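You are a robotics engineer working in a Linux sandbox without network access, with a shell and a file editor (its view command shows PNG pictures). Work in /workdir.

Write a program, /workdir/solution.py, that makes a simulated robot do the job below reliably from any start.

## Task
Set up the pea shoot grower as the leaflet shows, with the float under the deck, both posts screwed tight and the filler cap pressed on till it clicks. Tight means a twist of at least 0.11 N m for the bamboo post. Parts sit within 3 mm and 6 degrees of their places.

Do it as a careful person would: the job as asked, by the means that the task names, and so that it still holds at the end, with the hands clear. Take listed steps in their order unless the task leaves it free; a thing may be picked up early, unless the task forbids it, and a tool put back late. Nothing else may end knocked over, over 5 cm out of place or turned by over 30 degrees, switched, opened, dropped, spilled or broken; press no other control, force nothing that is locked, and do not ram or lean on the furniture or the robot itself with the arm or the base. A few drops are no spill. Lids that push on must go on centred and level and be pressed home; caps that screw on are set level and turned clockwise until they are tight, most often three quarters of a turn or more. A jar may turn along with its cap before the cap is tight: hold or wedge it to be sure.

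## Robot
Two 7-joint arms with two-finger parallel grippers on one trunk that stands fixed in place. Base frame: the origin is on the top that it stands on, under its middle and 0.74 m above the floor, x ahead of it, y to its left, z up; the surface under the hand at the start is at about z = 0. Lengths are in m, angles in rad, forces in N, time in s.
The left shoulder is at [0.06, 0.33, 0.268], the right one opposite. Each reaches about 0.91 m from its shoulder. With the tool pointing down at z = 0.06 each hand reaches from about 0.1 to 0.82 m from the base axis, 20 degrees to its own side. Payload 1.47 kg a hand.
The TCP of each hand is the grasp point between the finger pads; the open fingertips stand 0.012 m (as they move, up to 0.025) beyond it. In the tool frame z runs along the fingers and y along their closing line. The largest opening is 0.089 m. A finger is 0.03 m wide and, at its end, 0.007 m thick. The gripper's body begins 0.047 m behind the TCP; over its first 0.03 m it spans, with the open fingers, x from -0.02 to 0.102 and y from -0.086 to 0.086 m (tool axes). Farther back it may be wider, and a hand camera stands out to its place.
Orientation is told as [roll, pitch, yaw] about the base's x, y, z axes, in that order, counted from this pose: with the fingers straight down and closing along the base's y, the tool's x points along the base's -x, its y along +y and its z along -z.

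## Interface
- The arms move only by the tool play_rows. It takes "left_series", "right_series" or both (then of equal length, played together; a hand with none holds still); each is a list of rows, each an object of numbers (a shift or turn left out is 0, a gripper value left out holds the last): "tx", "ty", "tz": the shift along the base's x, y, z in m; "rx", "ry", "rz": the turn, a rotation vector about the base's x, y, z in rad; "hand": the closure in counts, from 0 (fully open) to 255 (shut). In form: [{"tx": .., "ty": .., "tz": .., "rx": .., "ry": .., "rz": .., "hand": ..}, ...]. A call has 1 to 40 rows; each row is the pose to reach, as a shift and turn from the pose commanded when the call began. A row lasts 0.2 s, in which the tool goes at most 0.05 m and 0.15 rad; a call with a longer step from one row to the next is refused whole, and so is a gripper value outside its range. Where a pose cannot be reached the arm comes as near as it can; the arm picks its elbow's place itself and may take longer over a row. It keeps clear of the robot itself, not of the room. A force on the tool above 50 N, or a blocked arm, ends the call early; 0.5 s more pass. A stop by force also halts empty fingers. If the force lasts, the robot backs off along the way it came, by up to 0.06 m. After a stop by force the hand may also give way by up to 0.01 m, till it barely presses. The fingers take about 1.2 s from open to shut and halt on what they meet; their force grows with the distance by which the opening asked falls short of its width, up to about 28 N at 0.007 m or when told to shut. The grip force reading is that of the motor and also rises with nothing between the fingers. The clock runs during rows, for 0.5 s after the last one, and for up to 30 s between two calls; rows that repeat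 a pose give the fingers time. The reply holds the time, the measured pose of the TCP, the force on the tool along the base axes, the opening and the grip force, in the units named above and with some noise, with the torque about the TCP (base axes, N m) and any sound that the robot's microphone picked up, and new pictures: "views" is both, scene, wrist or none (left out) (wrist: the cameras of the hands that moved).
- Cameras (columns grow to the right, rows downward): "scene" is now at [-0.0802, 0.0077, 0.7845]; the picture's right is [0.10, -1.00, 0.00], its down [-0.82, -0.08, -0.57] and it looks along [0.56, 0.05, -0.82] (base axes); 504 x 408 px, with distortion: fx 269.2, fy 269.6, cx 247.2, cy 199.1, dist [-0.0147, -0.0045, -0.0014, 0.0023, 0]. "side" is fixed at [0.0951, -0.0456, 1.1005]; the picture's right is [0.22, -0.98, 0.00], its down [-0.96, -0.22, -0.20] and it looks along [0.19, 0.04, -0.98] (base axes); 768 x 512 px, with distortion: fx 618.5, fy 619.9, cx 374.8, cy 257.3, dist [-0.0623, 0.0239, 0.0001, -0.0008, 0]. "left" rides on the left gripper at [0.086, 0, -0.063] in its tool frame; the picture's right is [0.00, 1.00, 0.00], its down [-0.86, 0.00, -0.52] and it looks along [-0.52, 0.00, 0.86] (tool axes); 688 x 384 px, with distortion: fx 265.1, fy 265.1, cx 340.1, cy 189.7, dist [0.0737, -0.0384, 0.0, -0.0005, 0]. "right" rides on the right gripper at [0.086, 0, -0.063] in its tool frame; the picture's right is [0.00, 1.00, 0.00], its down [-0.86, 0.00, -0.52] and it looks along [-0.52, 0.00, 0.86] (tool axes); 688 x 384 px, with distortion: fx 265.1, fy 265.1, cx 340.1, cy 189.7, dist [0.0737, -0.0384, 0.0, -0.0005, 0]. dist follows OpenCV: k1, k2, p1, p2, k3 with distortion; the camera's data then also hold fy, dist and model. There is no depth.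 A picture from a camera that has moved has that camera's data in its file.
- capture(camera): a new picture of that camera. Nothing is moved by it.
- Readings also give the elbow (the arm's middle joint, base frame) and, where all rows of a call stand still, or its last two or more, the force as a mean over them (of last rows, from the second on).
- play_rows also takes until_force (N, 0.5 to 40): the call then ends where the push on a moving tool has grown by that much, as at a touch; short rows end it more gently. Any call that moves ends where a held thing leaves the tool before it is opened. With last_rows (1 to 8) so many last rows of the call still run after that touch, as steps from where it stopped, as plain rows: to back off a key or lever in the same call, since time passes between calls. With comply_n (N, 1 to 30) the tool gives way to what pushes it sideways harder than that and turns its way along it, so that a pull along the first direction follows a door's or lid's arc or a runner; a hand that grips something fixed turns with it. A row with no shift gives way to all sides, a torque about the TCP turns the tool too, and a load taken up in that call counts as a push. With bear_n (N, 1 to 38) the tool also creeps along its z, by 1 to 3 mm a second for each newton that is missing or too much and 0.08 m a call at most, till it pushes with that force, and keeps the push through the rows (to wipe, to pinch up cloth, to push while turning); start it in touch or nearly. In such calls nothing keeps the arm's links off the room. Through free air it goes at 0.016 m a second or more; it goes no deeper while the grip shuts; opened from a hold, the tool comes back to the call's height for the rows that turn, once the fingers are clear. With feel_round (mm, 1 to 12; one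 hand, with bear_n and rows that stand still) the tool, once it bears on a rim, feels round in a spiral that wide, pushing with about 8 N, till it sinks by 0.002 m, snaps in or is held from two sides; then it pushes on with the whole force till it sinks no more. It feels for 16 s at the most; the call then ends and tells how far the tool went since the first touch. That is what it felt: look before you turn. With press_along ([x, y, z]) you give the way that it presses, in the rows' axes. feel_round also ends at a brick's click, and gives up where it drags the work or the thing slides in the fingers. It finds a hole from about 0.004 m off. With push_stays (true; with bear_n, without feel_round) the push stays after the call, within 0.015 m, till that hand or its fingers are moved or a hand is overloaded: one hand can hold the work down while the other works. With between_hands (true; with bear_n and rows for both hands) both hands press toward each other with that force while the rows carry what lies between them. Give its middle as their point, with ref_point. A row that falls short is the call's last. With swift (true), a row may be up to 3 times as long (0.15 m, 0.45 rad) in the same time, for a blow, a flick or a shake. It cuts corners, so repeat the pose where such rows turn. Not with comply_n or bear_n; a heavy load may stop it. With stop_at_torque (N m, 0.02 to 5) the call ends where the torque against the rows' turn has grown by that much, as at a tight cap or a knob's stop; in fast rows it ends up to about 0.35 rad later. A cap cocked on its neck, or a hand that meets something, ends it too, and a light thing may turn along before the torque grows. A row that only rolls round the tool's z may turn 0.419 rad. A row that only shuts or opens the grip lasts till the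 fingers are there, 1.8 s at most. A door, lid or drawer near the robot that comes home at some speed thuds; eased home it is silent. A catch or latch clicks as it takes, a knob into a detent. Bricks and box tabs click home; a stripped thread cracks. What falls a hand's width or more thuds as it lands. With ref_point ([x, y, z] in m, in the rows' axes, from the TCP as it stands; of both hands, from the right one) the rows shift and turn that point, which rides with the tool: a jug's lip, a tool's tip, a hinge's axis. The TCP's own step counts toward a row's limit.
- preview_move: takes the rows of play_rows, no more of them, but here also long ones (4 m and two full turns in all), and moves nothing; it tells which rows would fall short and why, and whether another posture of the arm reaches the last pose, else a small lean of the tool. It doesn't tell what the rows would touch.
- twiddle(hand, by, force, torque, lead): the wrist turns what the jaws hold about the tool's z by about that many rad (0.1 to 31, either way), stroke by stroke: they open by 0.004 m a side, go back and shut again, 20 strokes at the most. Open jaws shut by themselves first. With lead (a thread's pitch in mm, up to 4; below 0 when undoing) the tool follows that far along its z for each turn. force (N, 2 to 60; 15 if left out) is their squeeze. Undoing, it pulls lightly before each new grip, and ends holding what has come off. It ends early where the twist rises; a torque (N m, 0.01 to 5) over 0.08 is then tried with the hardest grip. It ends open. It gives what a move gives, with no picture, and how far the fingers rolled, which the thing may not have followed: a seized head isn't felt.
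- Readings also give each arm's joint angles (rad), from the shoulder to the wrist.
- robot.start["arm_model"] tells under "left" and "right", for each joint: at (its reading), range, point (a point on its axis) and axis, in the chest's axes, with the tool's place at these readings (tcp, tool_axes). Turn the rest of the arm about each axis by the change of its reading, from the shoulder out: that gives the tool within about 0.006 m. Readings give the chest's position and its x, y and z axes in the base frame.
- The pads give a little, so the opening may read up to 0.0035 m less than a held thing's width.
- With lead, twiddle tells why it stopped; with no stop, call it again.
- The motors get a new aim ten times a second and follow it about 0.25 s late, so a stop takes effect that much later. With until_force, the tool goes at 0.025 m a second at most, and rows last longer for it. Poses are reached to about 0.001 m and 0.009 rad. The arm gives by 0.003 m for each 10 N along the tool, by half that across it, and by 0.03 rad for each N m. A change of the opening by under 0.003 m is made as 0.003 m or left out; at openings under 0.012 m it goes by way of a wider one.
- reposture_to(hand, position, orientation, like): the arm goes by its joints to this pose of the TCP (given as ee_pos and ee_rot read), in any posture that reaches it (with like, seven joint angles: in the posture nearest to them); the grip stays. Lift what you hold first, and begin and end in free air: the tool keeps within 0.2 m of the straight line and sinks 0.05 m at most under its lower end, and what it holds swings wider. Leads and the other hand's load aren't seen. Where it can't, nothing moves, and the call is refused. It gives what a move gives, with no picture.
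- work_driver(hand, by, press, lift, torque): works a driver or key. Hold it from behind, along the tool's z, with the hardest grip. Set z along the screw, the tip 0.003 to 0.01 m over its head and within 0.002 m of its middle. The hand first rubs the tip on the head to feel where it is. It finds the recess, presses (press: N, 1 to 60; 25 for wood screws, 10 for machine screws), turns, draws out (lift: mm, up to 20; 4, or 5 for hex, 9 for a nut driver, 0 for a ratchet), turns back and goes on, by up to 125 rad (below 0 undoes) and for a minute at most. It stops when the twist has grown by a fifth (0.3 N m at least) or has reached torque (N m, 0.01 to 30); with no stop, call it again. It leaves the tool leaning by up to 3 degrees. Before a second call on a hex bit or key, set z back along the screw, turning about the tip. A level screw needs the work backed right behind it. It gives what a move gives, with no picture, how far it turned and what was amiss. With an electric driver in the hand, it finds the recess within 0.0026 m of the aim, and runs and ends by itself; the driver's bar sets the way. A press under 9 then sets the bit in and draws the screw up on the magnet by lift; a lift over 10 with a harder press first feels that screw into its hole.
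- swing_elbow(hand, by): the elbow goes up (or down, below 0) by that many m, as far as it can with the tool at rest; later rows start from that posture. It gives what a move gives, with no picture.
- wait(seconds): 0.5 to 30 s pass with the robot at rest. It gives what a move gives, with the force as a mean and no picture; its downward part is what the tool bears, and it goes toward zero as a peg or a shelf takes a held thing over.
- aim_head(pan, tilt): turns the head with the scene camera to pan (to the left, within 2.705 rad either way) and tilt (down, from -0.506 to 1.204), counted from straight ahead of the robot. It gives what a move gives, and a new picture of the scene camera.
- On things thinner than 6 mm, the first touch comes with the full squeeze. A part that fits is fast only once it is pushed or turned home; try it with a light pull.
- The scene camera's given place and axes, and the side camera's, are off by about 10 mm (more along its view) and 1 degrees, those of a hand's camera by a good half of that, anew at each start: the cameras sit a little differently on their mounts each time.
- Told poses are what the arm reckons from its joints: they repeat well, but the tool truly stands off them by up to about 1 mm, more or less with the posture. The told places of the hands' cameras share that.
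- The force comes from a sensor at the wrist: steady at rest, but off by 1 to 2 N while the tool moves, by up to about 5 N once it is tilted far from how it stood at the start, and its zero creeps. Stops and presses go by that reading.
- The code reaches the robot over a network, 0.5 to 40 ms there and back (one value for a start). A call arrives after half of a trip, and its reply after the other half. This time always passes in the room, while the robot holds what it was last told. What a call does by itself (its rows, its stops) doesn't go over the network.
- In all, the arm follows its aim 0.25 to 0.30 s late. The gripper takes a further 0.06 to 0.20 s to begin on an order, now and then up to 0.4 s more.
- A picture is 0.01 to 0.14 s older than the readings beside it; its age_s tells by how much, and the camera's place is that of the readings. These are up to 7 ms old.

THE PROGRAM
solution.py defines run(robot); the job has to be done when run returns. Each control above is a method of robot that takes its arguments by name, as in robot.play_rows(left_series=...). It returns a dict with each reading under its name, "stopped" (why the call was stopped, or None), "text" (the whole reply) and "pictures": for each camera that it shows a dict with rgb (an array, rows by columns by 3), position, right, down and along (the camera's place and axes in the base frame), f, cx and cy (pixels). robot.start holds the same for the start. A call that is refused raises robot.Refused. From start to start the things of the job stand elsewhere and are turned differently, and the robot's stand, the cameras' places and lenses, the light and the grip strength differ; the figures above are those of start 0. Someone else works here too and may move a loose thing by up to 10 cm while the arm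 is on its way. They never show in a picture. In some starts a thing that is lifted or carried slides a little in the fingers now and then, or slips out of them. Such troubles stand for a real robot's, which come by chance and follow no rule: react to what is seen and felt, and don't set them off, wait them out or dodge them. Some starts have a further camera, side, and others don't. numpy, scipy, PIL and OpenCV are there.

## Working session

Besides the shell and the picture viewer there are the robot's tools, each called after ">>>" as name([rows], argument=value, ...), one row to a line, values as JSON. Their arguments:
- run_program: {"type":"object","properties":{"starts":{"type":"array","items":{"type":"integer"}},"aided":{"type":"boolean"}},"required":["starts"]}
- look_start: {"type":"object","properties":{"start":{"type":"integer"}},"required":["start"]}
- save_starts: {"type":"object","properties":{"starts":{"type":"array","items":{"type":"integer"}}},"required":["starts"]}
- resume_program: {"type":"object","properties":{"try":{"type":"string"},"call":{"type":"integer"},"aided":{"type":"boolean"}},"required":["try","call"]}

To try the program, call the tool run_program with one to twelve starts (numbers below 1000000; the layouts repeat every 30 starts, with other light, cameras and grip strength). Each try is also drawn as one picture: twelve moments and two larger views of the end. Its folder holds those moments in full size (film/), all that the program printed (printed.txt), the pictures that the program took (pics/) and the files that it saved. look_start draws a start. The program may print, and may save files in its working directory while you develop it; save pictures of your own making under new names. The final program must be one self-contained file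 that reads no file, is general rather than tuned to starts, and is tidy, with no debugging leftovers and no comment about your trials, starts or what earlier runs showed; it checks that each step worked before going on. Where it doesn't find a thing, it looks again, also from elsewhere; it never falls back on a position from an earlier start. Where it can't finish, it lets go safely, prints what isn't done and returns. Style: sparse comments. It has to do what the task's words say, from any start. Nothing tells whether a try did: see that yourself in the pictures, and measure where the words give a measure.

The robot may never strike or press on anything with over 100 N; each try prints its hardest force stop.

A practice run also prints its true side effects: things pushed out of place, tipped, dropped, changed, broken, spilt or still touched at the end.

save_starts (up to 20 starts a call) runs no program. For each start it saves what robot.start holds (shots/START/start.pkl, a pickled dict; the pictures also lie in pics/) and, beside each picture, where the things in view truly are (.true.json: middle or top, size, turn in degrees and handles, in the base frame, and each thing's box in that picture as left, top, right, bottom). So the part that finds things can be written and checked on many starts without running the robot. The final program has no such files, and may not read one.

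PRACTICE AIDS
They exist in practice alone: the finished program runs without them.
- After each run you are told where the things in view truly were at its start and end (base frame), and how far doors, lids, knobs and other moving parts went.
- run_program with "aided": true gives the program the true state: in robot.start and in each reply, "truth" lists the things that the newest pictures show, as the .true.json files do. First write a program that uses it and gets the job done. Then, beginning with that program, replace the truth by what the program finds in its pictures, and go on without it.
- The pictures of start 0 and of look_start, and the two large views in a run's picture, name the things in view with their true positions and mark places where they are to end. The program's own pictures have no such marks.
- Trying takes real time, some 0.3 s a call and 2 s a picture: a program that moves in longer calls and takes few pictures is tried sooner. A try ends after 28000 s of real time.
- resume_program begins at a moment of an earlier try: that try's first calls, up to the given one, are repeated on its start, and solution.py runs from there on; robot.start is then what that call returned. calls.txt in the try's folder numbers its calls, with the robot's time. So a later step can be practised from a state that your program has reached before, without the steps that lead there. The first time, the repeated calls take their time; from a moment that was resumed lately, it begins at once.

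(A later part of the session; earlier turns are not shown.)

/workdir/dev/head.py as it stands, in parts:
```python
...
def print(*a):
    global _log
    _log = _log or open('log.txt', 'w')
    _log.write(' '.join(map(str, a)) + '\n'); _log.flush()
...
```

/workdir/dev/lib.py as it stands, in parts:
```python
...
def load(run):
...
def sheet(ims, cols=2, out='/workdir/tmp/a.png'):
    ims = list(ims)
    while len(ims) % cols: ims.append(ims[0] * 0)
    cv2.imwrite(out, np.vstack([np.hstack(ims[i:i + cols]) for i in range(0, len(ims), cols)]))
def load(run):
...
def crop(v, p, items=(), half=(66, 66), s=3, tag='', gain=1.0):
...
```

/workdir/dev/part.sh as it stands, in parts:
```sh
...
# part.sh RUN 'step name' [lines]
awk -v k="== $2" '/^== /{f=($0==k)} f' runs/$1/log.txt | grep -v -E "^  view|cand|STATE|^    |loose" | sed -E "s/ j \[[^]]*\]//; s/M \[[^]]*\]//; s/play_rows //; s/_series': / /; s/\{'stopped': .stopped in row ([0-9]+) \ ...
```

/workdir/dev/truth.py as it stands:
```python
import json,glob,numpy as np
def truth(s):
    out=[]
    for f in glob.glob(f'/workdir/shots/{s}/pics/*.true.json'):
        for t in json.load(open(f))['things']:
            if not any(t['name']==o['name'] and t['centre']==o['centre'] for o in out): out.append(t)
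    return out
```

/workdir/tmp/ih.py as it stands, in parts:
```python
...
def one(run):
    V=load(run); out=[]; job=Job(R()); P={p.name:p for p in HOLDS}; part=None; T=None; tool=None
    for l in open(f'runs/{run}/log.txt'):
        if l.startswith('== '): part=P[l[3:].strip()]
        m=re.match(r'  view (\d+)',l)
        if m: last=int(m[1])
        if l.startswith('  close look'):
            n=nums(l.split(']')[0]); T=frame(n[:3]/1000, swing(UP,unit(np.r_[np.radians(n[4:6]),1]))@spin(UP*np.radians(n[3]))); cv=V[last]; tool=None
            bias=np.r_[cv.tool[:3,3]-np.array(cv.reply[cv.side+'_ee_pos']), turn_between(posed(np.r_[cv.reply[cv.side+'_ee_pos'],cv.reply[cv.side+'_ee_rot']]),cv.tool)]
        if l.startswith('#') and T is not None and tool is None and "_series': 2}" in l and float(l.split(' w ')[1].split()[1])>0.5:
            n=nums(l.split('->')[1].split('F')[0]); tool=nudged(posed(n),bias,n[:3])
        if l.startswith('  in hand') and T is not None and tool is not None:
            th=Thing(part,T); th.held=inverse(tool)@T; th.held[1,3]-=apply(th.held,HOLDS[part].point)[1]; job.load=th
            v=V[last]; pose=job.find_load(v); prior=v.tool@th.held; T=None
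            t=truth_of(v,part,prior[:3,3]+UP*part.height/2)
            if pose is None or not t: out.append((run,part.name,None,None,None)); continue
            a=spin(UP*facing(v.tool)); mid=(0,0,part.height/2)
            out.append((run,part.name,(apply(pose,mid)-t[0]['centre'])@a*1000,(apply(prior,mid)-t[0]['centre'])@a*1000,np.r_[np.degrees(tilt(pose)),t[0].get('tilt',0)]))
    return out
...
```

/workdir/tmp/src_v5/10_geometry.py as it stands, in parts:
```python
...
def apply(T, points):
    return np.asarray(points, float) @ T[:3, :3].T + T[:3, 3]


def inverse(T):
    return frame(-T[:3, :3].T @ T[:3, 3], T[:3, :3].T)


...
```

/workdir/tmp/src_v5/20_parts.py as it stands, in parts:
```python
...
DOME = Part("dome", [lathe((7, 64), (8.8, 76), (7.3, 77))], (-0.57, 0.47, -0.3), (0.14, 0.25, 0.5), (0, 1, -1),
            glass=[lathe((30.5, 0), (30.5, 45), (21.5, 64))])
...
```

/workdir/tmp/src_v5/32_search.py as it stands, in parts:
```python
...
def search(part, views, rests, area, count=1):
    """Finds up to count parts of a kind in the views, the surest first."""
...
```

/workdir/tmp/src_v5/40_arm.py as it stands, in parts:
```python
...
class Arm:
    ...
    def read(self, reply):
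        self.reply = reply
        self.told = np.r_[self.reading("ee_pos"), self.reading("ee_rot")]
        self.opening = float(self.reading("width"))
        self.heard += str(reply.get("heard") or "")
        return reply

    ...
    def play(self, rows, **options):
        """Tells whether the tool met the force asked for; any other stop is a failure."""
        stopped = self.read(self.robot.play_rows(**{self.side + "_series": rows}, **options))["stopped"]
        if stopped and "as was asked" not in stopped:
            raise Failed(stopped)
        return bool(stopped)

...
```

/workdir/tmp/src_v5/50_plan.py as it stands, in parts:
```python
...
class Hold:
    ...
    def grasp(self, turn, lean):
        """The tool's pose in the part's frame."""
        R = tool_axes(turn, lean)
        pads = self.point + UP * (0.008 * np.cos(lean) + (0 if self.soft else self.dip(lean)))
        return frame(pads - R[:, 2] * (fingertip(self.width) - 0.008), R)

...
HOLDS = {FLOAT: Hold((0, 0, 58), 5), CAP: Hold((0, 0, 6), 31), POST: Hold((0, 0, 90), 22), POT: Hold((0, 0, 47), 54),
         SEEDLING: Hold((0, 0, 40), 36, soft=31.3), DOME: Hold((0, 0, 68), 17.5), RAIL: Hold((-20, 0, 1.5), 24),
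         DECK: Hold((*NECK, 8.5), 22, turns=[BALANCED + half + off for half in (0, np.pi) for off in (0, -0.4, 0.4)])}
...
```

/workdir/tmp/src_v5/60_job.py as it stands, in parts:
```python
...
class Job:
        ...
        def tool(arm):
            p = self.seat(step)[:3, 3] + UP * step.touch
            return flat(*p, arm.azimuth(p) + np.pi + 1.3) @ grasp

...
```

View /workdir/runs/032_start122/film.png

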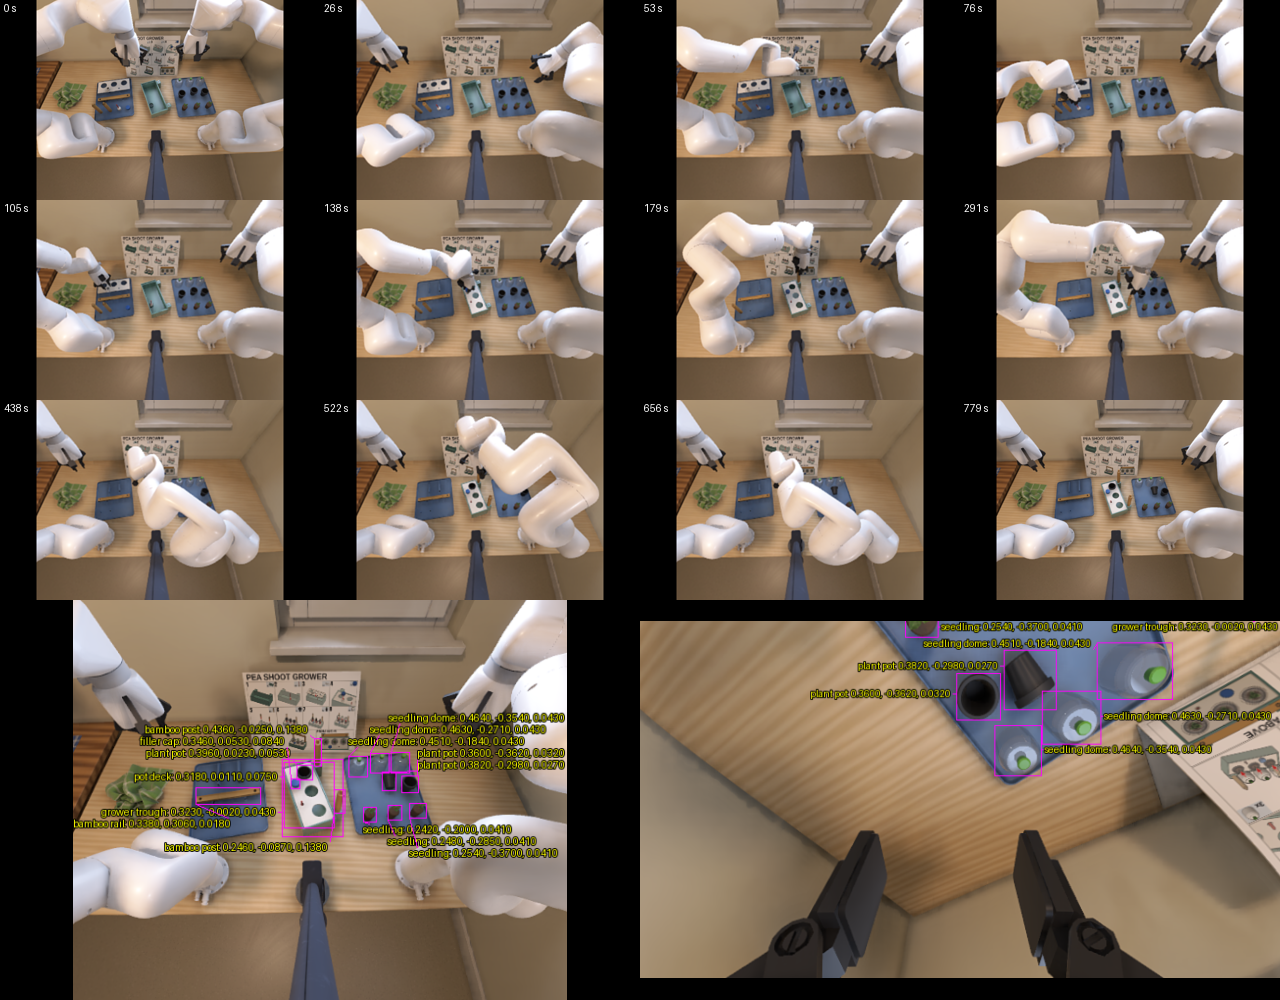

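```bash
cd /workdir; ls runs/032_start122; awk '/^== pot/{n++} n>=1' runs/032_start122/log.txt | grep -v -E "cand|STATE|^    [a-z]* ?[a-z]* \[.*tilt 0.00,0.00\]$" | sed -E "s/ j \[[^]]*\]//; s/M \[[^]]*\]//; s/play_rows //; s/_series': / /; s/\{'stopped': .stopped in row ([0-9]+) \([a-z ]*\): (.{22}).*/STOP \1 \2/; s/, 'views': 'wrist'//; s/ \| yaw/ y/; s/'until_force': /uf/; s/[{}']//g; s/ right bias.*//" | cut -c1-150 | head -90
```

```text
calls.txt
film
film.png
log.txt
pics
printed.txt
shots.pkl
solution.py
states.pkl
== pot
#102 t375 left 13 -> [0.3615, 0.4015, 0.3296] [-0.002, 0.0, 0.606] F [-0.1, 0.3, -0.1]  w 0.0328 0.1 
  preview right hand would fall short: row 6 (row 6: the arm would meet the robots body; short by 0.062 m and 0.541 rad; another posture of the arm re
#105 t378 right 12 -> [0.3323, -0.0312, 0.2027] [-0.007, 0.5, -1.262] F [1.32, -0.09, -0.72]  w 0.0888 0.1 
  view 46
  track trough [317.4 10.9 -0.1 y -162.0 tilt 0.00,0.00] share 0.85 moved 1.3
  track deck [-0.1 0.3 -0.0 y -0.4 tilt 0.00,0.00] share 0.93 moved 0.4
  plan 0.69 right [345.4 -188.6 76.7 y -90.0 tilt 0.00,16.93] [393.6 24.0 96.6 | yaw -57.4 tilt -9.13,14.26]
#107 t382 right 12 -> [0.3462, -0.1885, 0.1071] [0.0, -0.304, -1.566] F [-0.2, 0.56, 0.43]  w 0.068 0.1 
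  view 47
  close look [345.5 -192.6 4.5 y 0.0 tilt 0.00,0.00] share 0.87 colour 0.34 moved 0.2
#108 t383 right 1 -> [0.3465, -0.1886, 0.0947] [0.0, -0.304, -1.566] F [-0.4, 0.4, 0.8]  w 0.068 0.0 
#109 t384 right 5, uf4 -> [0.3466, -0.1885, 0.077] [0.0, -0.304, -1.566] F [-0.5, 0.6, 0.9]  w 0.068 0.0 
#110 t386 right 2 -> [0.3468, -0.1883, 0.0772] [0.0, -0.304, -1.566] F [-0.43, 0.54, 1.09]  w 0.0536 22.2 
#111 t391 right 22 -> [0.3941, 0.0231, 0.1492] [0.0, -0.298, -0.997] F [-0.45, 0.72, 0.39]  w 0.0536 22.3 
  view 48
  in hand [-0.1  0.4  0.1] [-0. -0. -0.] share 0.74
  track trough [318.7 10.3 0.5 y -162.1 tilt 0.00,0.00] share 0.88 moved 1.4
  track deck [-0.0 -1.1 -0.0 y -0.3 tilt 0.00,0.00] share 0.95 moved 1.4
#112 t391 right 1 -> [0.3953, 0.0254, 0.1503] [0.002, -0.311, -0.998] F [-0.6, 0.4, 0.5]  w 0.0536 22.2 
#113 t399 right 39, uf3.5 -> [0.3946, 0.0255, 0.1032] [-0.009, -0.305, -0.993] F [-1.0, 0.4, 1.3]  w 0.0512 22.8 STOP 34 the force on the tool 
  lowered to [0.4 -0.8 5.5 y -165.0 tilt -0.48,-0.23]
#114 t401 right 7 -> [0.3946, 0.0248, 0.1494] [-0.002, -0.299, -0.995] F [-0.65, 0.5, 0.6]  w 0.0512 22.9 
  view 49
  in hand [ 0.1 -0.1 -3.5] [-0.1 -0.2  0. ] share 0.45
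  track trough [319.0 10.2 0.1 y -162.1 tilt 0.00,0.00] share 0.87 moved 0.3
  track deck [0.1 -1.3 -0.0 y -0.2 tilt 0.00,0.00] share 0.92 moved 0.3
#115 t402 right 3 -> [0.3956, 0.0255, 0.1544] [-0.002, -0.299, -0.995] F [-0.55, 0.46, 0.5]  w 0.0512 22.4 
  view 50
  in hand [-0.  -0.   0.1] [ 0.1 -0.1  0. ] share 0.47
  track trough [318.9 9.8 0.1 y -162.2 tilt 0.00,0.00] share 0.90 moved 0.4
  track deck [0.3 -1.3 -0.0 y -0.2 tilt 0.00,0.00] share 0.94 moved 0.1
#116 t403 right 1 -> [0.3934, 0.023, 0.1553] [-0.002, -0.299, -0.995] F [-0.5, 0.5, 0.4]  w 0.0512 22.1 
#117 t406 right 40, uf3.5 -> [0.3938, 0.023, 0.1327] [-0.004, -0.3, -0.995] F [-0.7, 0.5, 0.8]  w 0.0392 0.6 STOP 16 the held thing left th
pot: stopped in row 16 (right hand): the held thing left the tool; the commanded pose is now the measured one
#118 t408 right 2 -> [0.3939, 0.0229, 0.1326] [-0.004, -0.3, -0.995] F [-0.6, 0.46, 0.86]  w 0.0472 0.0 
#119 t410 right 4 -> [0.3933, 0.0232, 0.1822] [-0.004, -0.299, -0.995] F [-0.6, 0.5, 0.7]  w 0.0472 0.1 
#120 t414 right 22 -> [0.4016, -0.3302, 0.2803] [0.0, -0.002, -2.897] F [0.09, -0.08, 0.19]  w 0.0888 0.1 
  view 51
#121 t418 right 14 -> [0.3305, -0.3297, 0.2791] [0.002, 0.4, -1.573] F [0.68, -0.46, -0.51]  w 0.0888 0.1 
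  view 52
  loose 
    pot [367.0 -283.8 4.1 y 0.0 tilt 0.00,0.00] 
    pot [357.6 -361.6 3.9 y 0.0 tilt 0.00,0.00] 
    seedling [240.7 -199.8 4.3 y 0.0 tilt 0.00,0.00] 
    seedling [252.9 -369.1 4.2 y 0.0 tilt 0.00,0.00] 
    seedling [247.0 -284.4 4.4 y 0.0 tilt 0.00,0.00] 
    dome [462.2 -354.4 4.1 y 0.0 tilt 0.00,0.00] 
    dome [450.1 -184.9 4.1 y 0.0 tilt 0.00,0.00] 
  preview right hand would fall short: row 4 (row 4: the arm would meet the robots body; short by 0.056 m and 0.436 rad; another posture of the arm re
#124 t425 right 10 -> [0.3329, -0.034, 0.2033] [0.002, 0.499, -1.251] F [1.6, 0.14, -0.89]  w 0.0888 0.1 
  view 53
  track trough [318.2 11.1 0.4 y -161.9 tilt 0.00,0.00] share 0.96 moved 1.5
  track deck [0.5 -0.3 -0.0 y -0.2 tilt 0.00,0.00] share 0.76 moved 1.0
  plan 0.69 right [367.0 -279.9 76.2 y -90.0 tilt 0.00,16.93] [393.6 25.1 97.1 | yaw -57.1 tilt -9.20,14.22]
#126 t428 right 10 -> [0.3684, -0.2804, 0.1069] [0.002, -0.3, -1.569] F [-0.25, 0.36, 0.52]  w 0.068 0.0 
  view 54
  close look [367.5 -284.4 4.4 y 0.0 tilt 0.00,0.00] share 0.86 colour 0.32 moved 0.8
#127 t429 right 1 -> [0.3683, -0.28, 0.0953] [0.002, -0.298, -1.569] F [-0.5, 0.4, 0.8]  w 0.068 0.0 
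#128 t430 right 5, uf4 -> [0.369, -0.2816, 0.0763] [0.002, -0.298, -1.569] F [-0.5, 0.5, 0.9]  w 0.068 0.0 
#129 t432 right 2 -> [0.3691, -0.2812, 0.0765] [0.002, -0.306, -1.571] F [-0.48, 0.43, 0.97]  w 0.0536 22.3 
#130 t438 right 25 -> [0.3948, 0.0248, 0.149] [0.0, -0.299, -0.998] F [-0.36, 0.69, 0.23]  w 0.0536 23.1 
  view 55
  in hand [-0.1  0.4  0.4] [-0.  -0.1  0. ] share 0.64
  track trough [318.6 10.3 0.3 y -162.0 tilt 0.00,0.00] share 0.88 moved 1.0
  track deck [-0.0 -1.4 -0.0 y -0.2 tilt 0.00,0.00] share 0.71 moved 1.2
#131 t439 right 1 -> [0.3958, 0.0239, 0.1501] [-0.005, -0.306, -0.997] F [-0.6, 0.5, 0.6]  w 0.0536 22.7 
#132 t443 right 39, uf3.5 -> [0.3957, 0.0245, 0.1222] [0.002, -0.309, -1.0] F [-0.5, 0.4, 1.3]  w 0.0536 23.1 STOP 21 the force on the tool 
  lowered to [-0.2 -0.5 25.5 y -165.1 tilt 0.03,-0.17]
#133 t445 right 5 -> [0.395, 0.0239, 0.1492] [0.002, -0.309, -0.998] F [-0.6, 0.42, 0.48]  w 0.0536 23.1 
  view 56
  in hand [-0.1  0.1  0.1] [-0.  0.  0.] share 0.64
  track trough [318.9 9.9 0.2 y -162.1 tilt 0.00,0.00] share 0.89 moved 0.5
  track deck [0.1 -1.6 -0.0 y -0.1 tilt 0.00,0.00] share 0.76 moved 0.3
#134 t446 right 1 -> [0.3944, 0.0226, 0.1501] [0.007, -0.302, -1.0] F [-0.7, 0.5, 0.5]  w 0.0536 23.1 
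#135 t451 right 39, uf3.5 -> [0.3948, 0.0228, 0.1222] [0.0, -0.298, -0.998] F [-0.3, 0.7, 1.2]  w 0.0536 23.3 STOP 22 the force on the tool 
  lowered to [-0.6 -0.1 25.5 y -165.0 tilt -0.21,0.33]
#136 t452 right 5 -> [0.3941, 0.0228, 0.1488] [0.0, -0.297, -0.998] F [-0.64, 0.46, 0.44]  w 0.0536 22.6 
  view 57
  in hand [-0.1  0.   0.1] [-0.   0.1 -0. ] share 0.65
  track trough [319.1 10.0 0.0 y -162.1 tilt 0.00,0.00] share 0.90 moved 0.2
  track deck [0.7 -1.5 -0.0 y -0.1 tilt 0.00,0.00] share 0.72 moved 0.5
#137 t453 right 1 -> [0.3975, 0.0237, 0.15] [-0.005, -0.305, -0.996] F [-0.6, 0.6, 0.6]  w 0.0536 22.6 
#138 t458 right 39, uf3.5 -> [0.3969, 0.0242, 0.1212] [0.002, -0.309, -0.998] F [-0.5, 0.6, 1.3]  w 0.0536 23.2 STOP 22 the force on the tool 
  lowered to [-0.1 -0.2 24.7 y -164.9 tilt 0.03,-0.16]
#139 t460 right 5 -> [0.3967, 0.0237, 0.1488] [0.002, -0.309, -0.998] F [-0.67, 0.43, 0.51]  w 0.0536 22.5 
  view 58
  in hand [-0. -0.  0.] [-0.  0.  0.] share 0.63
  track trough [319.0 9.8 0.0 y -162.2 tilt 0.00,0.00] share 0.88 moved 0.2
  track deck [0.3 -1.6 -0.0 y -0.0 tilt 0.00,0.00] share 0.74 moved 0.4
```

```bash
cd /workdir; cat > dev/cond.sh <<'E'
#!/bin/bash
grep -v -E "cand|STATE|^    [a-z]* ?[a-z]* \[.*tilt 0.00,0.00\]$|^  view|track (trough|deck)|loose|preview" | sed -E "s/ j \[[^]]*\]//; s/M \[[^]]*\]//; s/play_rows //; s/_series': / /; s/\{'stopped': .stopped in row ([0-9]+) \([a-z ]*\): (.{22}).*/STOP \1 \2/; s/, 'views': 'wrist'//; s/ \| yaw/ y/; s/'until_force': /uf/; s/[{}']//g" | cut -c1-140
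E
awk '/^#19[0-9] /{f=1} /^#209 /{f=0} f' runs/032_start122/log.txt | bash dev/cond.sh; echo; grep -h -B9 -A1 "left the tool; the commanded pose is now the measured one$" runs/032_start123/log.txt runs/032_start131/log.txt | bash dev/cond.sh
```

```text
#191 t594 right 10 -> [0.3341, -0.0327, 0.2026] [-0.004, 0.495, -1.259] F [1.32, -0.12, -0.69]  w 0.0888 0.0 
  plan 0.80 right [372.9 -283.5 76.2 y 180.0 tilt 16.93,-0.00] [393.5 24.4 97.0 | yaw -57.2 tilt -9.18,14.23]
#193 t600 right 22 -> [0.3736, -0.2839, 0.1073] [-0.002, -0.3, 3.141] F [0.93, 0.0, -0.27]  w 0.068 0.2 
  close look [369.4 -284.1 4.7 y 0.0 tilt 0.00,0.00] share 0.91 colour 0.35 moved 0.8
#194 t600 right 1 -> [0.3734, -0.2837, 0.0946] [-0.002, -0.302, 3.142] F [0.6, 0.0, 0.4]  w 0.068 0.1 
#195 t602 right 5, uf4 -> [0.3747, -0.2835, 0.0767] [-0.002, -0.302, 3.142] F [0.6, 0.0, 0.4]  w 0.068 0.1 
#196 t604 right 2 -> [0.3759, -0.2835, 0.0791] [-0.003, -0.297, 3.142] F [0.72, 0.62, 3.34]  w 0.052 19.8 
#197 t607 right 34 -> [0.3788, -0.2089, 0.2719] [0.002, -0.3, -2.562] F [0.1, 0.2, 0.4]  w 0.0244 1.6 STOP 13 the held thing left th
pot: stopped in row 13 (right hand): the held thing left the tool; the commanded pose is now the measured one
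#198 t609 right 2 -> [0.3789, -0.2089, 0.272] [0.004, -0.3, -2.564] F [0.24, 0.19, 0.67]  w 0.032 0.1 
#199 t611 right 6 -> [0.4004, -0.3302, 0.2795] [0.0, 0.0, -2.901] F [0.24, -0.2, 0.51]  w 0.0888 0.1 
#200 t614 right 14 -> [0.3309, -0.3303, 0.2801] [0.003, 0.4, -1.566] F [0.82, -0.47, -0.35]  w 0.0888 0.0 
    pot [355.6 -362.6 4.1 y 0.0 tilt 0.00,0.00] 
    seedling [240.6 -199.7 4.2 y 0.0 tilt 0.00,0.00] 
    seedling [252.9 -369.0 4.4 y 0.0 tilt 0.00,0.00] 
    seedling [247.1 -284.5 4.4 y 0.0 tilt 0.00,0.00] 
    dome [462.0 -354.2 4.0 y 0.0 tilt 0.00,0.00] 
    dome [449.9 -184.9 4.4 y 0.0 tilt 0.00,0.00] 
#203 t621 right 10 -> [0.3331, -0.0314, 0.2037] [0.0, 0.499, -1.253] F [1.44, 0.02, -0.62]  w 0.0888 0.0 
  plan 0.70 right [356.6 -358.8 76.1 y -105.0 tilt 4.38,16.36] [393.8 23.6 96.9 | yaw -57.5 tilt -9.10,14.28]
#205 t624 right 11 -> [0.3573, -0.3592, 0.106] [-0.002, -0.302, -1.829] F [-0.17, 0.05, 0.67]  w 0.068 0.0 
  close look [356.2 -363.2 4.4 y 0.0 tilt 0.00,0.00] share 0.96 colour 0.32 moved 0.8
#206 t625 right 1 -> [0.3578, -0.36, 0.094] [-0.002, -0.302, -1.828] F [-0.2, 0.6, 1.0]  w 0.068 0.0 
#207 t627 right 5, uf4 -> [0.3582, -0.3604, 0.0761] [-0.002, -0.302, -1.829] F [-0.2, 0.6, 0.9]  w 0.068 0.0 
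#208 t628 right 2 -> [0.3581, -0.3602, 0.0761] [-0.002, -0.302, -1.828] F [-0.1, 0.61, 1.16]  w 0.0528 22.8 

  plan 0.77 right [355.0 -214.2 76.2 y -150.0 tilt 14.66,8.47] [256.8 23.9 97.1 | yaw 109.4 tilt 5.63,-15.97]
#109 t389 right 12 -> [0.3561, -0.2143, 0.1071] [0.003, -0.304, -2.618] F [-0.1, -0.02, -0.08]  w 0.068 0.1 
  close look [351.3 -216.3 4.1 y 0.0 tilt 0.00,0.00] share 0.95 colour 0.43 moved 0.4
#110 t390 right 1 -> [0.3551, -0.2135, 0.0945] [0.003, -0.304, -2.618] F [-0.4, 0.3, 0.2]  w 0.068 0.1 
#111 t392 right 5, uf4 -> [0.3552, -0.2146, 0.0774] [0.003, -0.304, -2.618] F [-0.4, 0.1, 0.1]  w 0.068 0.1 
#112 t393 right 2 -> [0.3558, -0.2146, 0.0789] [0.002, -0.302, -2.618] F [-0.12, -0.13, 1.99]  w 0.0524 25.5 
#113 t394 right 25 -> [0.3549, -0.2148, 0.1294] [-0.005, -0.302, -2.615] F [-0.1, 0.2, 0.0]  w 0.0289 1.5 STOP 3 the held thing left th
pot: stopped in row 3 (right hand): the held thing left the tool; the commanded pose is now the measured one
#114 t396 right 2 -> [0.3551, -0.2148, 0.1293] [-0.005, -0.302, -2.615] F [-0.32, 0.18, 0.11]  w 0.0364 0.0 
--
  plan 0.10 left [336.1 301.2 38.0 y 84.4 tilt -0.00,0.03] [415.7 3.4 213.8 | yaw 96.4 tilt 0.00,0.00]
#212 t658 left 21 -> [0.3357, 0.2995, 0.0712] [0.002, 0.005, 1.476] F [0.63, -0.44, -0.91]  w 0.0384 0.1 
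  close look [338.2 320.8 12.8 y 84.3 tilt 0.06,0.65] share 0.99 colour 0.61 moved 0.3
#213 t659 left 1 -> [0.3372, 0.3006, 0.0596] [0.002, 0.014, 1.468] F [0.5, -0.6, -0.1]  w 0.0384 0.1 
#214 t660 left 5, uf4 -> [0.3372, 0.3007, 0.0395] [0.0, 0.014, 1.468] F [0.7, -0.7, -0.1]  w 0.0384 0.0 
#215 t662 left 2 -> [0.3372, 0.3008, 0.0393] [0.0, 0.014, 1.468] F [0.37, -0.63, -0.04]  w 0.024 27.9 
#216 t663 left 23 -> [0.3365, 0.3007, 0.1739] [-0.002, 0.014, 1.469] F [0.3, -0.3, -0.7]  w 0.0 21.2 STOP 5 the held thing left th
rail: stopped in row 5 (left hand): the held thing left the tool; the commanded pose is now the measured one
#217 t665 left 4 -> [0.3363, 0.3004, 0.2237] [0.0, 0.014, 1.468] F [0.4, -0.5, -0.3]  w 0.0 20.7 
```

```bash
cd /workdir; for r in 125 144 158; do echo "--- $r"; grep -h -B9 "^dome: it is not in" runs/032_start$r/log.txt | bash dev/cond.sh; done; grep -h -B12 "^dome: it is not in" runs/032_start{125,144,158}/log.txt | grep "  view" | cut -c1-12 | tr '\n' ' '
```

```text
--- 125
#193 t604 right 13 -> [0.4311, -0.3939, 0.1276] [-0.005, -0.005, -2.618] F [0.53, -0.56, -0.31]  w 0.0311 0.1 
  close look [430.9 -393.4 4.3 y 0.0 tilt 0.00,0.00] share 1.00 colour 0.61 moved 0.6
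#194 t604 right 1 -> [0.4301, -0.3924, 0.1147] [-0.005, -0.005, -2.618] F [0.3, -0.5, -0.1]  w 0.0311 0.0 
#195 t606 right 5, uf4 -> [0.4305, -0.3931, 0.0968] [-0.005, -0.005, -2.618] F [0.1, -0.9, -0.3]  w 0.0311 0.1 
#196 t607 right 2 -> [0.4305, -0.3931, 0.0969] [-0.005, -0.005, -2.618] F [0.04, -0.85, -0.14]  w 0.0178 27.9 
#197 t614 right 29 -> [0.4136, -0.0342, 0.2041] [0.003, -0.004, -0.293] F [0.45, -0.45, -0.42]  w 0.017 28.0 
  in hand [ 0.  -0.1  0.2] [ 2.8  0.6 -0. ] share 0.12
dome: it is not in the fingers as it should be
--- 144
#194 t599 right 14 -> [0.409, -0.3886, 0.1266] [0.0, 0.0, 2.883] F [0.12, -0.71, -0.83]  w 0.0308 0.0 
  close look [409.6 -387.5 3.7 y 0.0 tilt 0.00,0.00] share 1.00 colour 0.62 moved 0.8
#195 t600 right 1 -> [0.4107, -0.387, 0.1149] [0.0, -0.002, 2.883] F [0.1, -0.4, -0.5]  w 0.0308 0.0 
#196 t601 right 5, uf4 -> [0.4091, -0.3886, 0.0953] [0.0, -0.002, 2.883] F [0.2, -0.1, -0.5]  w 0.0308 0.1 
#197 t603 right 2 -> [0.4093, -0.3885, 0.0953] [0.0, -0.002, 2.883] F [0.02, 0.01, -0.35]  w 0.0175 27.8 
#198 t610 right 32 -> [0.2, 0.0602, 0.2042] [-0.002, 0.005, -1.988] F [0.01, 0.09, -0.83]  w 0.0171 28.1 
  in hand [0.  0.  0.1] [-4.5 -0.  -0. ] share 0.22
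dome: it is not in the fingers as it should be
--- 158
#191 t603 right 15 -> [0.4011, -0.2193, 0.1274] [0.0, -0.007, -2.878] F [0.48, -0.03, -0.51]  w 0.0307 0.0 
  close look [401.4 -219.4 4.0 y 0.0 tilt 0.00,0.00] share 1.00 colour 0.73 moved 0.4
#192 t604 right 1 -> [0.4025, -0.2181, 0.1152] [0.001, 0.002, -2.878] F [-0.1, -0.1, 0.2]  w 0.0307 0.2 
#193 t606 right 5, uf4 -> [0.401, -0.2193, 0.0957] [0.001, 0.002, -2.878] F [-0.1, -0.2, 0.2]  w 0.0307 0.1 
#194 t607 right 2 -> [0.4011, -0.2194, 0.0965] [0.001, 0.002, -2.878] F [0.09, -0.17, 0.15]  w 0.0177 27.6 
#195 t613 right 27 -> [0.291, 0.0795, 0.203] [-0.004, 0.003, -2.157] F [-0.01, 0.07, -0.6]  w 0.0177 28.0 
  in hand [-0.  0.  0.] [-3.4 -1.1 -0. ] share 0.00
dome: it is not in the fingers as it should be
--
#205 t639 right 17 -> [0.4002, -0.218, 0.1276] [-0.002, 0.002, -2.091] F [0.67, 0.07, -0.44]  w 0.0307 0.1 
  close look [399.6 -217.7 4.1 y 0.0 tilt 0.00,0.00] share 1.00 colour 0.69 moved 0.5
#206 t640 right 1 -> [0.3993, -0.2166, 0.1153] [-0.002, 0.002, -2.091] F [0.1, -0.1, 0.3]  w 0.0307 0.1 
#207 t641 right 5, uf4 -> [0.3992, -0.2172, 0.0968] [-0.002, 0.002, -2.091] F [0.2, -0.3, 0.2]  w 0.0307 0.1 
#208 t643 right 2 -> [0.3991, -0.2173, 0.0965] [-0.002, 0.002, -2.091] F [0.15, -0.27, 0.14]  w 0.0177 27.9 
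#209 t649 right 27 -> [0.2902, 0.0787, 0.2023] [0.0, 0.002, -1.372] F [0.22, 0.22, -0.38]  w 0.0172 27.9 
  in hand [-0. -0.  0.] [ 4.3 -0.1  0. ] share 0.00
dome: it is not in the fingers as it should be
  view 71 ri   view 72 ri   view 73 ri   view 74 ri   view 72 ri   view 73 ri   view 78 ri   view 79 ri 
```

```bash
cd /workdir; cat > tmp/vd.py <<'E'
exec(open('/workdir/dev/lib.py').read())
ims=[]
for run,k in (('032_start158',73),('032_start158',79),('032_start158',85),('032_start125',72),('032_start144',74),('032_start144',71)):
    V=load(run); v=V[k]
    T=v.tool@inverse(HOLDS[DOME].grasp(0,0))
    ims.append(crop(v,apply(T,[0,0,0.05]),[(DOME,T)],half=(110,90),s=2.2,tag=f'{run[9:]} v{k} w{v.reply["right_width"]}'))
sheet(ims,3)
E
python3 tmp/vd.py; grep -n -E "  view (7[0-9]|8[0-9]) |in hand" runs/032_start158/log.txt | tail -32 | cut -c1-70
```

```text
315:  in hand [-0.2 -0.2 -0.1] [ 0.  -0.2 -0. ] share 0.68
338:  in hand [-0.  -0.3  0.2] [-0.1 -0.1 -0. ] share 0.74
361:  in hand [0.1 0.  0.6] [-0.  -0.2  0. ] share 0.61
387:  in hand [0.1 0.1 0.4] [ 0.  -0.1  0. ] share 0.52
413:  in hand [0.1 0.  0.6] [-0.1 -0.1  0. ] share 0.60
459:  view 70 right bias [-0.2 -0.7  0.4 -0.9 -0.3 -0.9]
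460:  in hand [-0.  -0.1 -0.1] [ 0.5  0.1 -0. ] share 0.68
469:  view 71 right bias [ 0.3 -0.6  0.4 -0.2 -0.8 -0.4]
478:  view 72 right bias [-0.3 -0.6  0.4 -1.9 -0.5 -0.2]
484:  view 73 right bias [ 0.1 -0.8  0.7 -0.9 -0.3 -0.1]
485:  in hand [-0.  0.  0.] [-3.4 -1.1 -0. ] share 0.00
491:  view 74 right bias [-0.  -0.8  0.5  0.   0.2 -0.9]
493:  view 75 right bias [-0.  -0.6  0.5  0.1  0.  -1.2]
495:  view 76 right bias [-0.  -0.8  0.7 -0.7  1.  -0.1]
502:  view 77 right bias [ 0.2 -0.6  0.5 -1.   0.6  0.7]
507:  view 78 right bias [-0.  -0.4  0.5 -0.7  0.4  0.1]
513:  view 79 right bias [-0.2 -0.8  0.7 -0.6  1.1  0.3]
514:  in hand [-0. -0.  0.] [ 4.3 -0.1  0. ] share 0.00
520:  view 80 right bias [-0.  -0.6  0.6 -1.4  1.   0.1]
522:  view 81 right bias [ 0.  -0.7  0.4 -0.9 -1.   0.2]
524:  view 82 right bias [-0.1 -0.6  0.7  0.4  0.5  0.8]
531:  view 83 right bias [-0.3 -0.7  0.5 -0.8 -0.2  0.5]
536:  view 84 right bias [ 0.3 -0.7  0.3 -0.6  0.2  0.5]
542:  view 85 right bias [ 0.3 -0.6  0.4  0.3 -0.7  0.4]
543:  in hand [-0.  -0.2 -0.1] [-0.2  0.  -0. ] share 0.61
552:  view 86 right bias [ 0.2 -0.6  0.5 -0.8 -0.3 -0.6]
561:  view 87 right bias [ 0.  -0.7  0.3 -2.   0.4  0.2]
567:  view 88 right bias [-0.1 -0.7  0.3 -0.6 -0.8 -0.6]
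568:  in hand [-0.  -0.1  0.1] [-0.1  0.3 -0. ] share 0.93
577:  view 89 right bias [-0.4 -0.4  0.4 -0.2 -0.  -0.5]
600:  in hand [-0.1  0.  -1.5] [-0.   0.9  0. ] share 0.74
607:  in hand [-0.1  0.2 -0.6] [-0.   0.1  0.1] share 0.68
```

View /workdir/tmp/a.png

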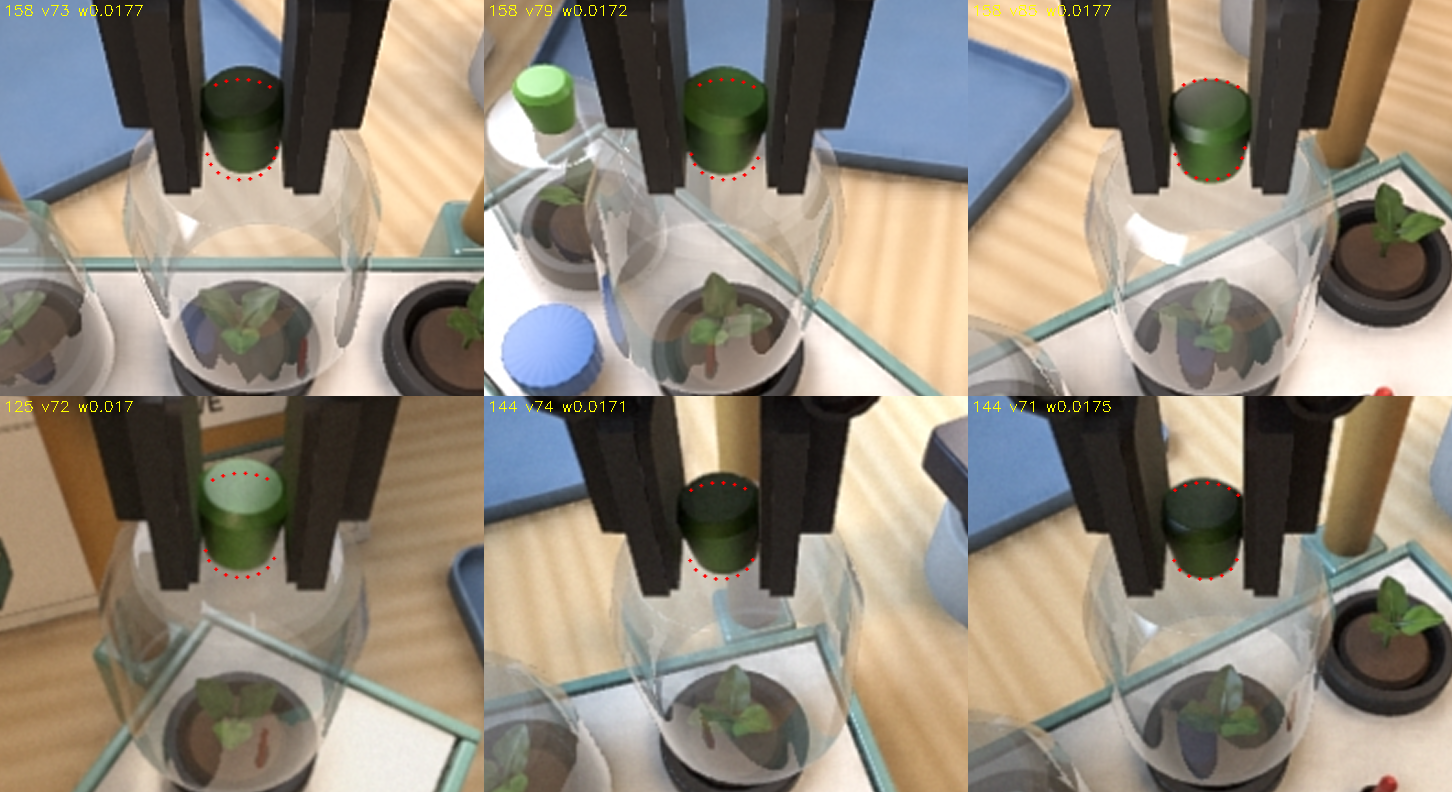

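```bash
cd /workdir; cat > tmp/lost.py <<'E'
import re,os,numpy as np
num=lambda s:np.array(re.findall(r'-?\d+\.?\d*(?:e-?\d+)?',s),float)
n=0; grips={}
for run in sorted(os.listdir('runs')):
    if run[:3] not in ('015','016','024','026','027','029','030','032') or not os.path.exists(f'runs/{run}/log.txt'): continue
    sec=None; calls=[]; n+=1
    for l in open(f'runs/{run}/log.txt'):
        if l.startswith('=='): sec=l[3:].strip()
        m=re.match(r"#(\d+) t(\d+) play_rows (\{.*?\}) -> (\[.*?\]) (\[.*?\]) F (\[.*?\]) M (\[.*?\]) w (\S+) (\S+) j (\[.*?\])(.*)",l)
        if not m: continue
        calls.append(dict(n=int(m[1]),o=m[3],p=num(m[4]),r=num(m[5]),F=num(m[6]),w=float(m[8]),g=float(m[9]),x=m[11]))
        c=calls[-1]
        if len(calls)>2 and calls[-2]['g']<0.6 and c['g']>3 and sec=='pot':
            grips.setdefault(round(np.arccos(np.cos(c['r'][0])*np.cos(c['r'][1]))/0.15),[]).append((c['w']*1000,(c['p'][2]-calls[-2]['p'][2])*1000))
        if 'left the tool' in m[11]:
            a=calls[-2]; print(run,sec,c['n'],re.search(r'row \d+',m[11])[0],'from',a['p'],'w %.1f F %.1f'%(a['w']*1000,a['F'][2]),'to',(c['p']-a['p']).round(3),'w %.1f'%(c['w']*1000), m[11][m[11].find('heard'):][:40] if 'heard' in m[11] else '')
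print(n)
for k,v in sorted(grips.items()):
    v=np.array(v); print('lean',k*0.15,len(v),'w pct',np.percentile(v[:,0],[0,5,20,50,100]),'rise',np.percentile(v[:,1],[50,80,95,100]).round(1))
E
python3 tmp/lost.py
```

```text
015_start0 rail 219 row 4 from [0.3438 0.3468 0.0398] w 24.0 F 0.1 to [-0.001  0.     0.111] w 0.0 
015_start32 seedling 146 row 3 from [ 0.2582 -0.3672  0.0716] w 34.8 F -0.4 to [-0.001  0.     0.064] w 33.2 
015_start32 seedling 160 row 8 from [ 0.2546 -0.3685  0.0723] w 34.3 F -0.1 to [-0.     0.     0.198] w 32.8 heard': 'thud', 'stopped in row 8 (right
016_start38 seedling 137 row 7 from [ 0.1929 -0.1327  0.0661] w 34.8 F 0.5 to [ 0.    -0.     0.189] w 33.2 heard': 'thud', 'stopped in row 7 (right
024_start39 seedling 164 row 2 from [ 0.2414 -0.3745  0.0662] w 38.0 F -0.0 to [0. 0. 0.] w 34.7 
024_start39 seedling 179 row 2 from [ 0.2427 -0.3714  0.0656] w 38.0 F 0.0 to [0. 0. 0.] w 34.0 
024_start39 seedling 193 row 2 from [ 0.238  -0.3756  0.0671] w 38.0 F -0.2 to [-0.     0.    -0.001] w 34.7 
024_start40 seedling 141 row 2 from [ 0.2546 -0.2112  0.0664] w 32.4 F 0.4 to [ 0.    -0.     0.035] w 34.0 
024_start40 seedling 171 row 2 from [ 0.2526 -0.2956  0.0668] w 37.9 F 0.1 to [0. 0. 0.] w 34.8 
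024_start41 seedling 148 row 2 from [ 0.2442 -0.1854  0.0658] w 38.1 F 0.2 to [0. 0. 0.] w 41.6 
024_start41 seedling 163 row 2 from [ 0.2515 -0.1886  0.067 ] w 33.6 F 0.1 to [-0.    0.    0.04] w 34.4 
024_start41 seedling 216 row 2 from [ 0.2429 -0.3581  0.0662] w 38.1 F 0.2 to [0. 0. 0.] w 42.4 
024_start42 seedling 140 row 2 from [ 0.2564 -0.2001  0.0651] w 37.9 F 0.5 to [ 0. -0.  0.] w 38.9 
024_start42 seedling 168 row 2 from [ 0.2429 -0.2845  0.0668] w 38.9 F 0.3 to [0. 0. 0.] w 34.3 
024_start42 seedling 181 row 2 from [ 0.2421 -0.2827  0.0667] w 37.9 F 0.4 to [0. 0. 0.] w 38.9 
024_start42 seedling 195 row 2 from [ 0.2417 -0.2824  0.0673] w 37.9 F 0.1 to [0. 0. 0.] w 38.9 
024_start42 seedling 227 row 2 from [ 0.2333 -0.3702  0.0661] w 32.9 F 0.6 to [0.001 0.    0.027] w 34.1 
024_start42 rail 306 row 5 from [0.3289 0.3753 0.0381] w 24.0 F -0.1 to [-0.     0.     0.142] w 0.0 
024_start43 seedling 140 row 2 from [ 0.2463 -0.2026  0.0664] w 38.9 F -0.4 to [0. 0. 0.] w 36.0 
024_start43 seedling 180 row 2 from [ 0.2412 -0.3755  0.0666] w 38.9 F -0.7 to [ 0. -0.  0.] w 34.4 
024_start44 seedling 177 row 2 from [ 0.2011 -0.432   0.0659] w 34.1 F -0.1 to [-0.     0.     0.043] w 34.1 
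024_start45 seedling 158 row 2 from [ 0.2537 -0.1937  0.0668] w 38.0 F 0.2 to [-0.     0.001  0.   ] w 42.3 
024_start45 seedling 187 row 2 from [ 0.2596 -0.2783  0.0671] w 38.9 F -0.1 to [-0.    -0.001  0.   ] w 40.3 
024_start45 rail 268 row 4 from [0.3419 0.3474 0.0388] w 24.1 F 0.5 to [-0.001 -0.     0.112] w 0.0 
024_start46 seedling 150 row 2 from [ 0.2374 -0.2896  0.0663] w 38.8 F -0.2 to [0. 0. 0.] w 34.3 
024_start46 seedling 165 row 2 from [ 0.2381 -0.2908  0.0671] w 37.1 F -0.1 to [0. 0. 0.] w 34.3 
024_start46 seedling 197 row 2 from [ 0.2407 -0.3748  0.0663] w 38.1 F -0.4 to [0. 0. 0.] w 39.2 
024_start66 seedling 150 row 2 from [ 0.2509 -0.192   0.0662] w 38.9 F 0.4 to [0. 0. 0.] w 40.9 
024_start66 seedling 166 row 2 from [ 0.2488 -0.1941  0.0669] w 37.1 F 0.6 to [0. 0. 0.] w 34.5 
024_start68 seedling 161 row 2 from [ 0.198  -0.3076  0.0652] w 38.7 F -0.1 to [0. 0. 0.] w 33.9 
024_start87 seedling 172 row 2 from [ 0.2407 -0.316   0.0662] w 37.9 F -0.2 to [0. 0. 0.] w 34.9 
026_start32 None 56 row 3 from [ 0.2462 -0.2013  0.0662] w 33.7 F 0.0 to [-0.   -0.    0.02] w 34.8 
026_start39 None 40 row 2 from [ 0.2362 -0.2007  0.0667] w 50.5 F 0.3 to [0. 0. 0.] w 36.0 
026_start41 None 21 row 1 from [ 0.2499 -0.1917  0.0669] w 42.4 F 0.3 to [-0.    -0.     0.007] w 33.3 
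026_start45 None 91 row 4 from [ 0.2624 -0.1958  0.067 ] w 33.9 F 0.1 to [0.   0.   0.02] w 33.1 
026_start46 None 25 row 2 from [ 0.2404 -0.206   0.0666] w 49.7 F 0.6 to [0. 0. 0.] w 42.0 
026_start46 None 52 row 2 from [ 0.2397 -0.2905  0.0662] w 50.0 F 0.2 to [0. 0. 0.] w 37.4 
026_start66 None 275 row 1 from [ 0.258  -0.3617  0.066 ] w 41.5 F 0.9 to [ 0.    -0.     0.008] w 34.5 
029_start106 post 71 row 5 from [0.2325 0.3074 0.1205] w 22.0 F -0.1 to [-0.     0.     0.106] w 0.0 
032_start122 pot 117 row 16 from [0.3934 0.023  0.1553] w 51.2 F 0.4 to [ 0.     0.    -0.023] w 39.2 
032_start122 pot 197 row 13 from [ 0.3759 -0.2835  0.0791] w 52.0 F 3.3 to [0.003 0.075 0.193] w 24.4 heard': 'thud', 'stopped in row 13 (righ
032_start123 pot 113 row 3 from [ 0.3558 -0.2146  0.0789] w 52.4 F 2.0 to [-0.001 -0.     0.05 ] w 28.9 
032_start131 rail 216 row 5 from [0.3372 0.3008 0.0393] w 24.0 F -0.0 to [-0.001 -0.     0.135] w 0.0 
83
lean 0.0 64 w pct [51.9 52.4 52.5 53.5 54.1] rise [0.1 0.2 0.4 0.8]
lean 0.15 3 w pct [53.1  53.11 53.14 53.2  54.  ] rise [0.  0.1 0.2 0.2]
lean 0.3 130 w pct [51.9 52.4 52.7 53.7 54.1] rise [0.1 0.2 0.5 2.4]
lean 0.44999999999999996 9 w pct [52.5  52.62 53.22 53.7  54.1 ] rise [0.1 0.1 0.3 0.3]
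```

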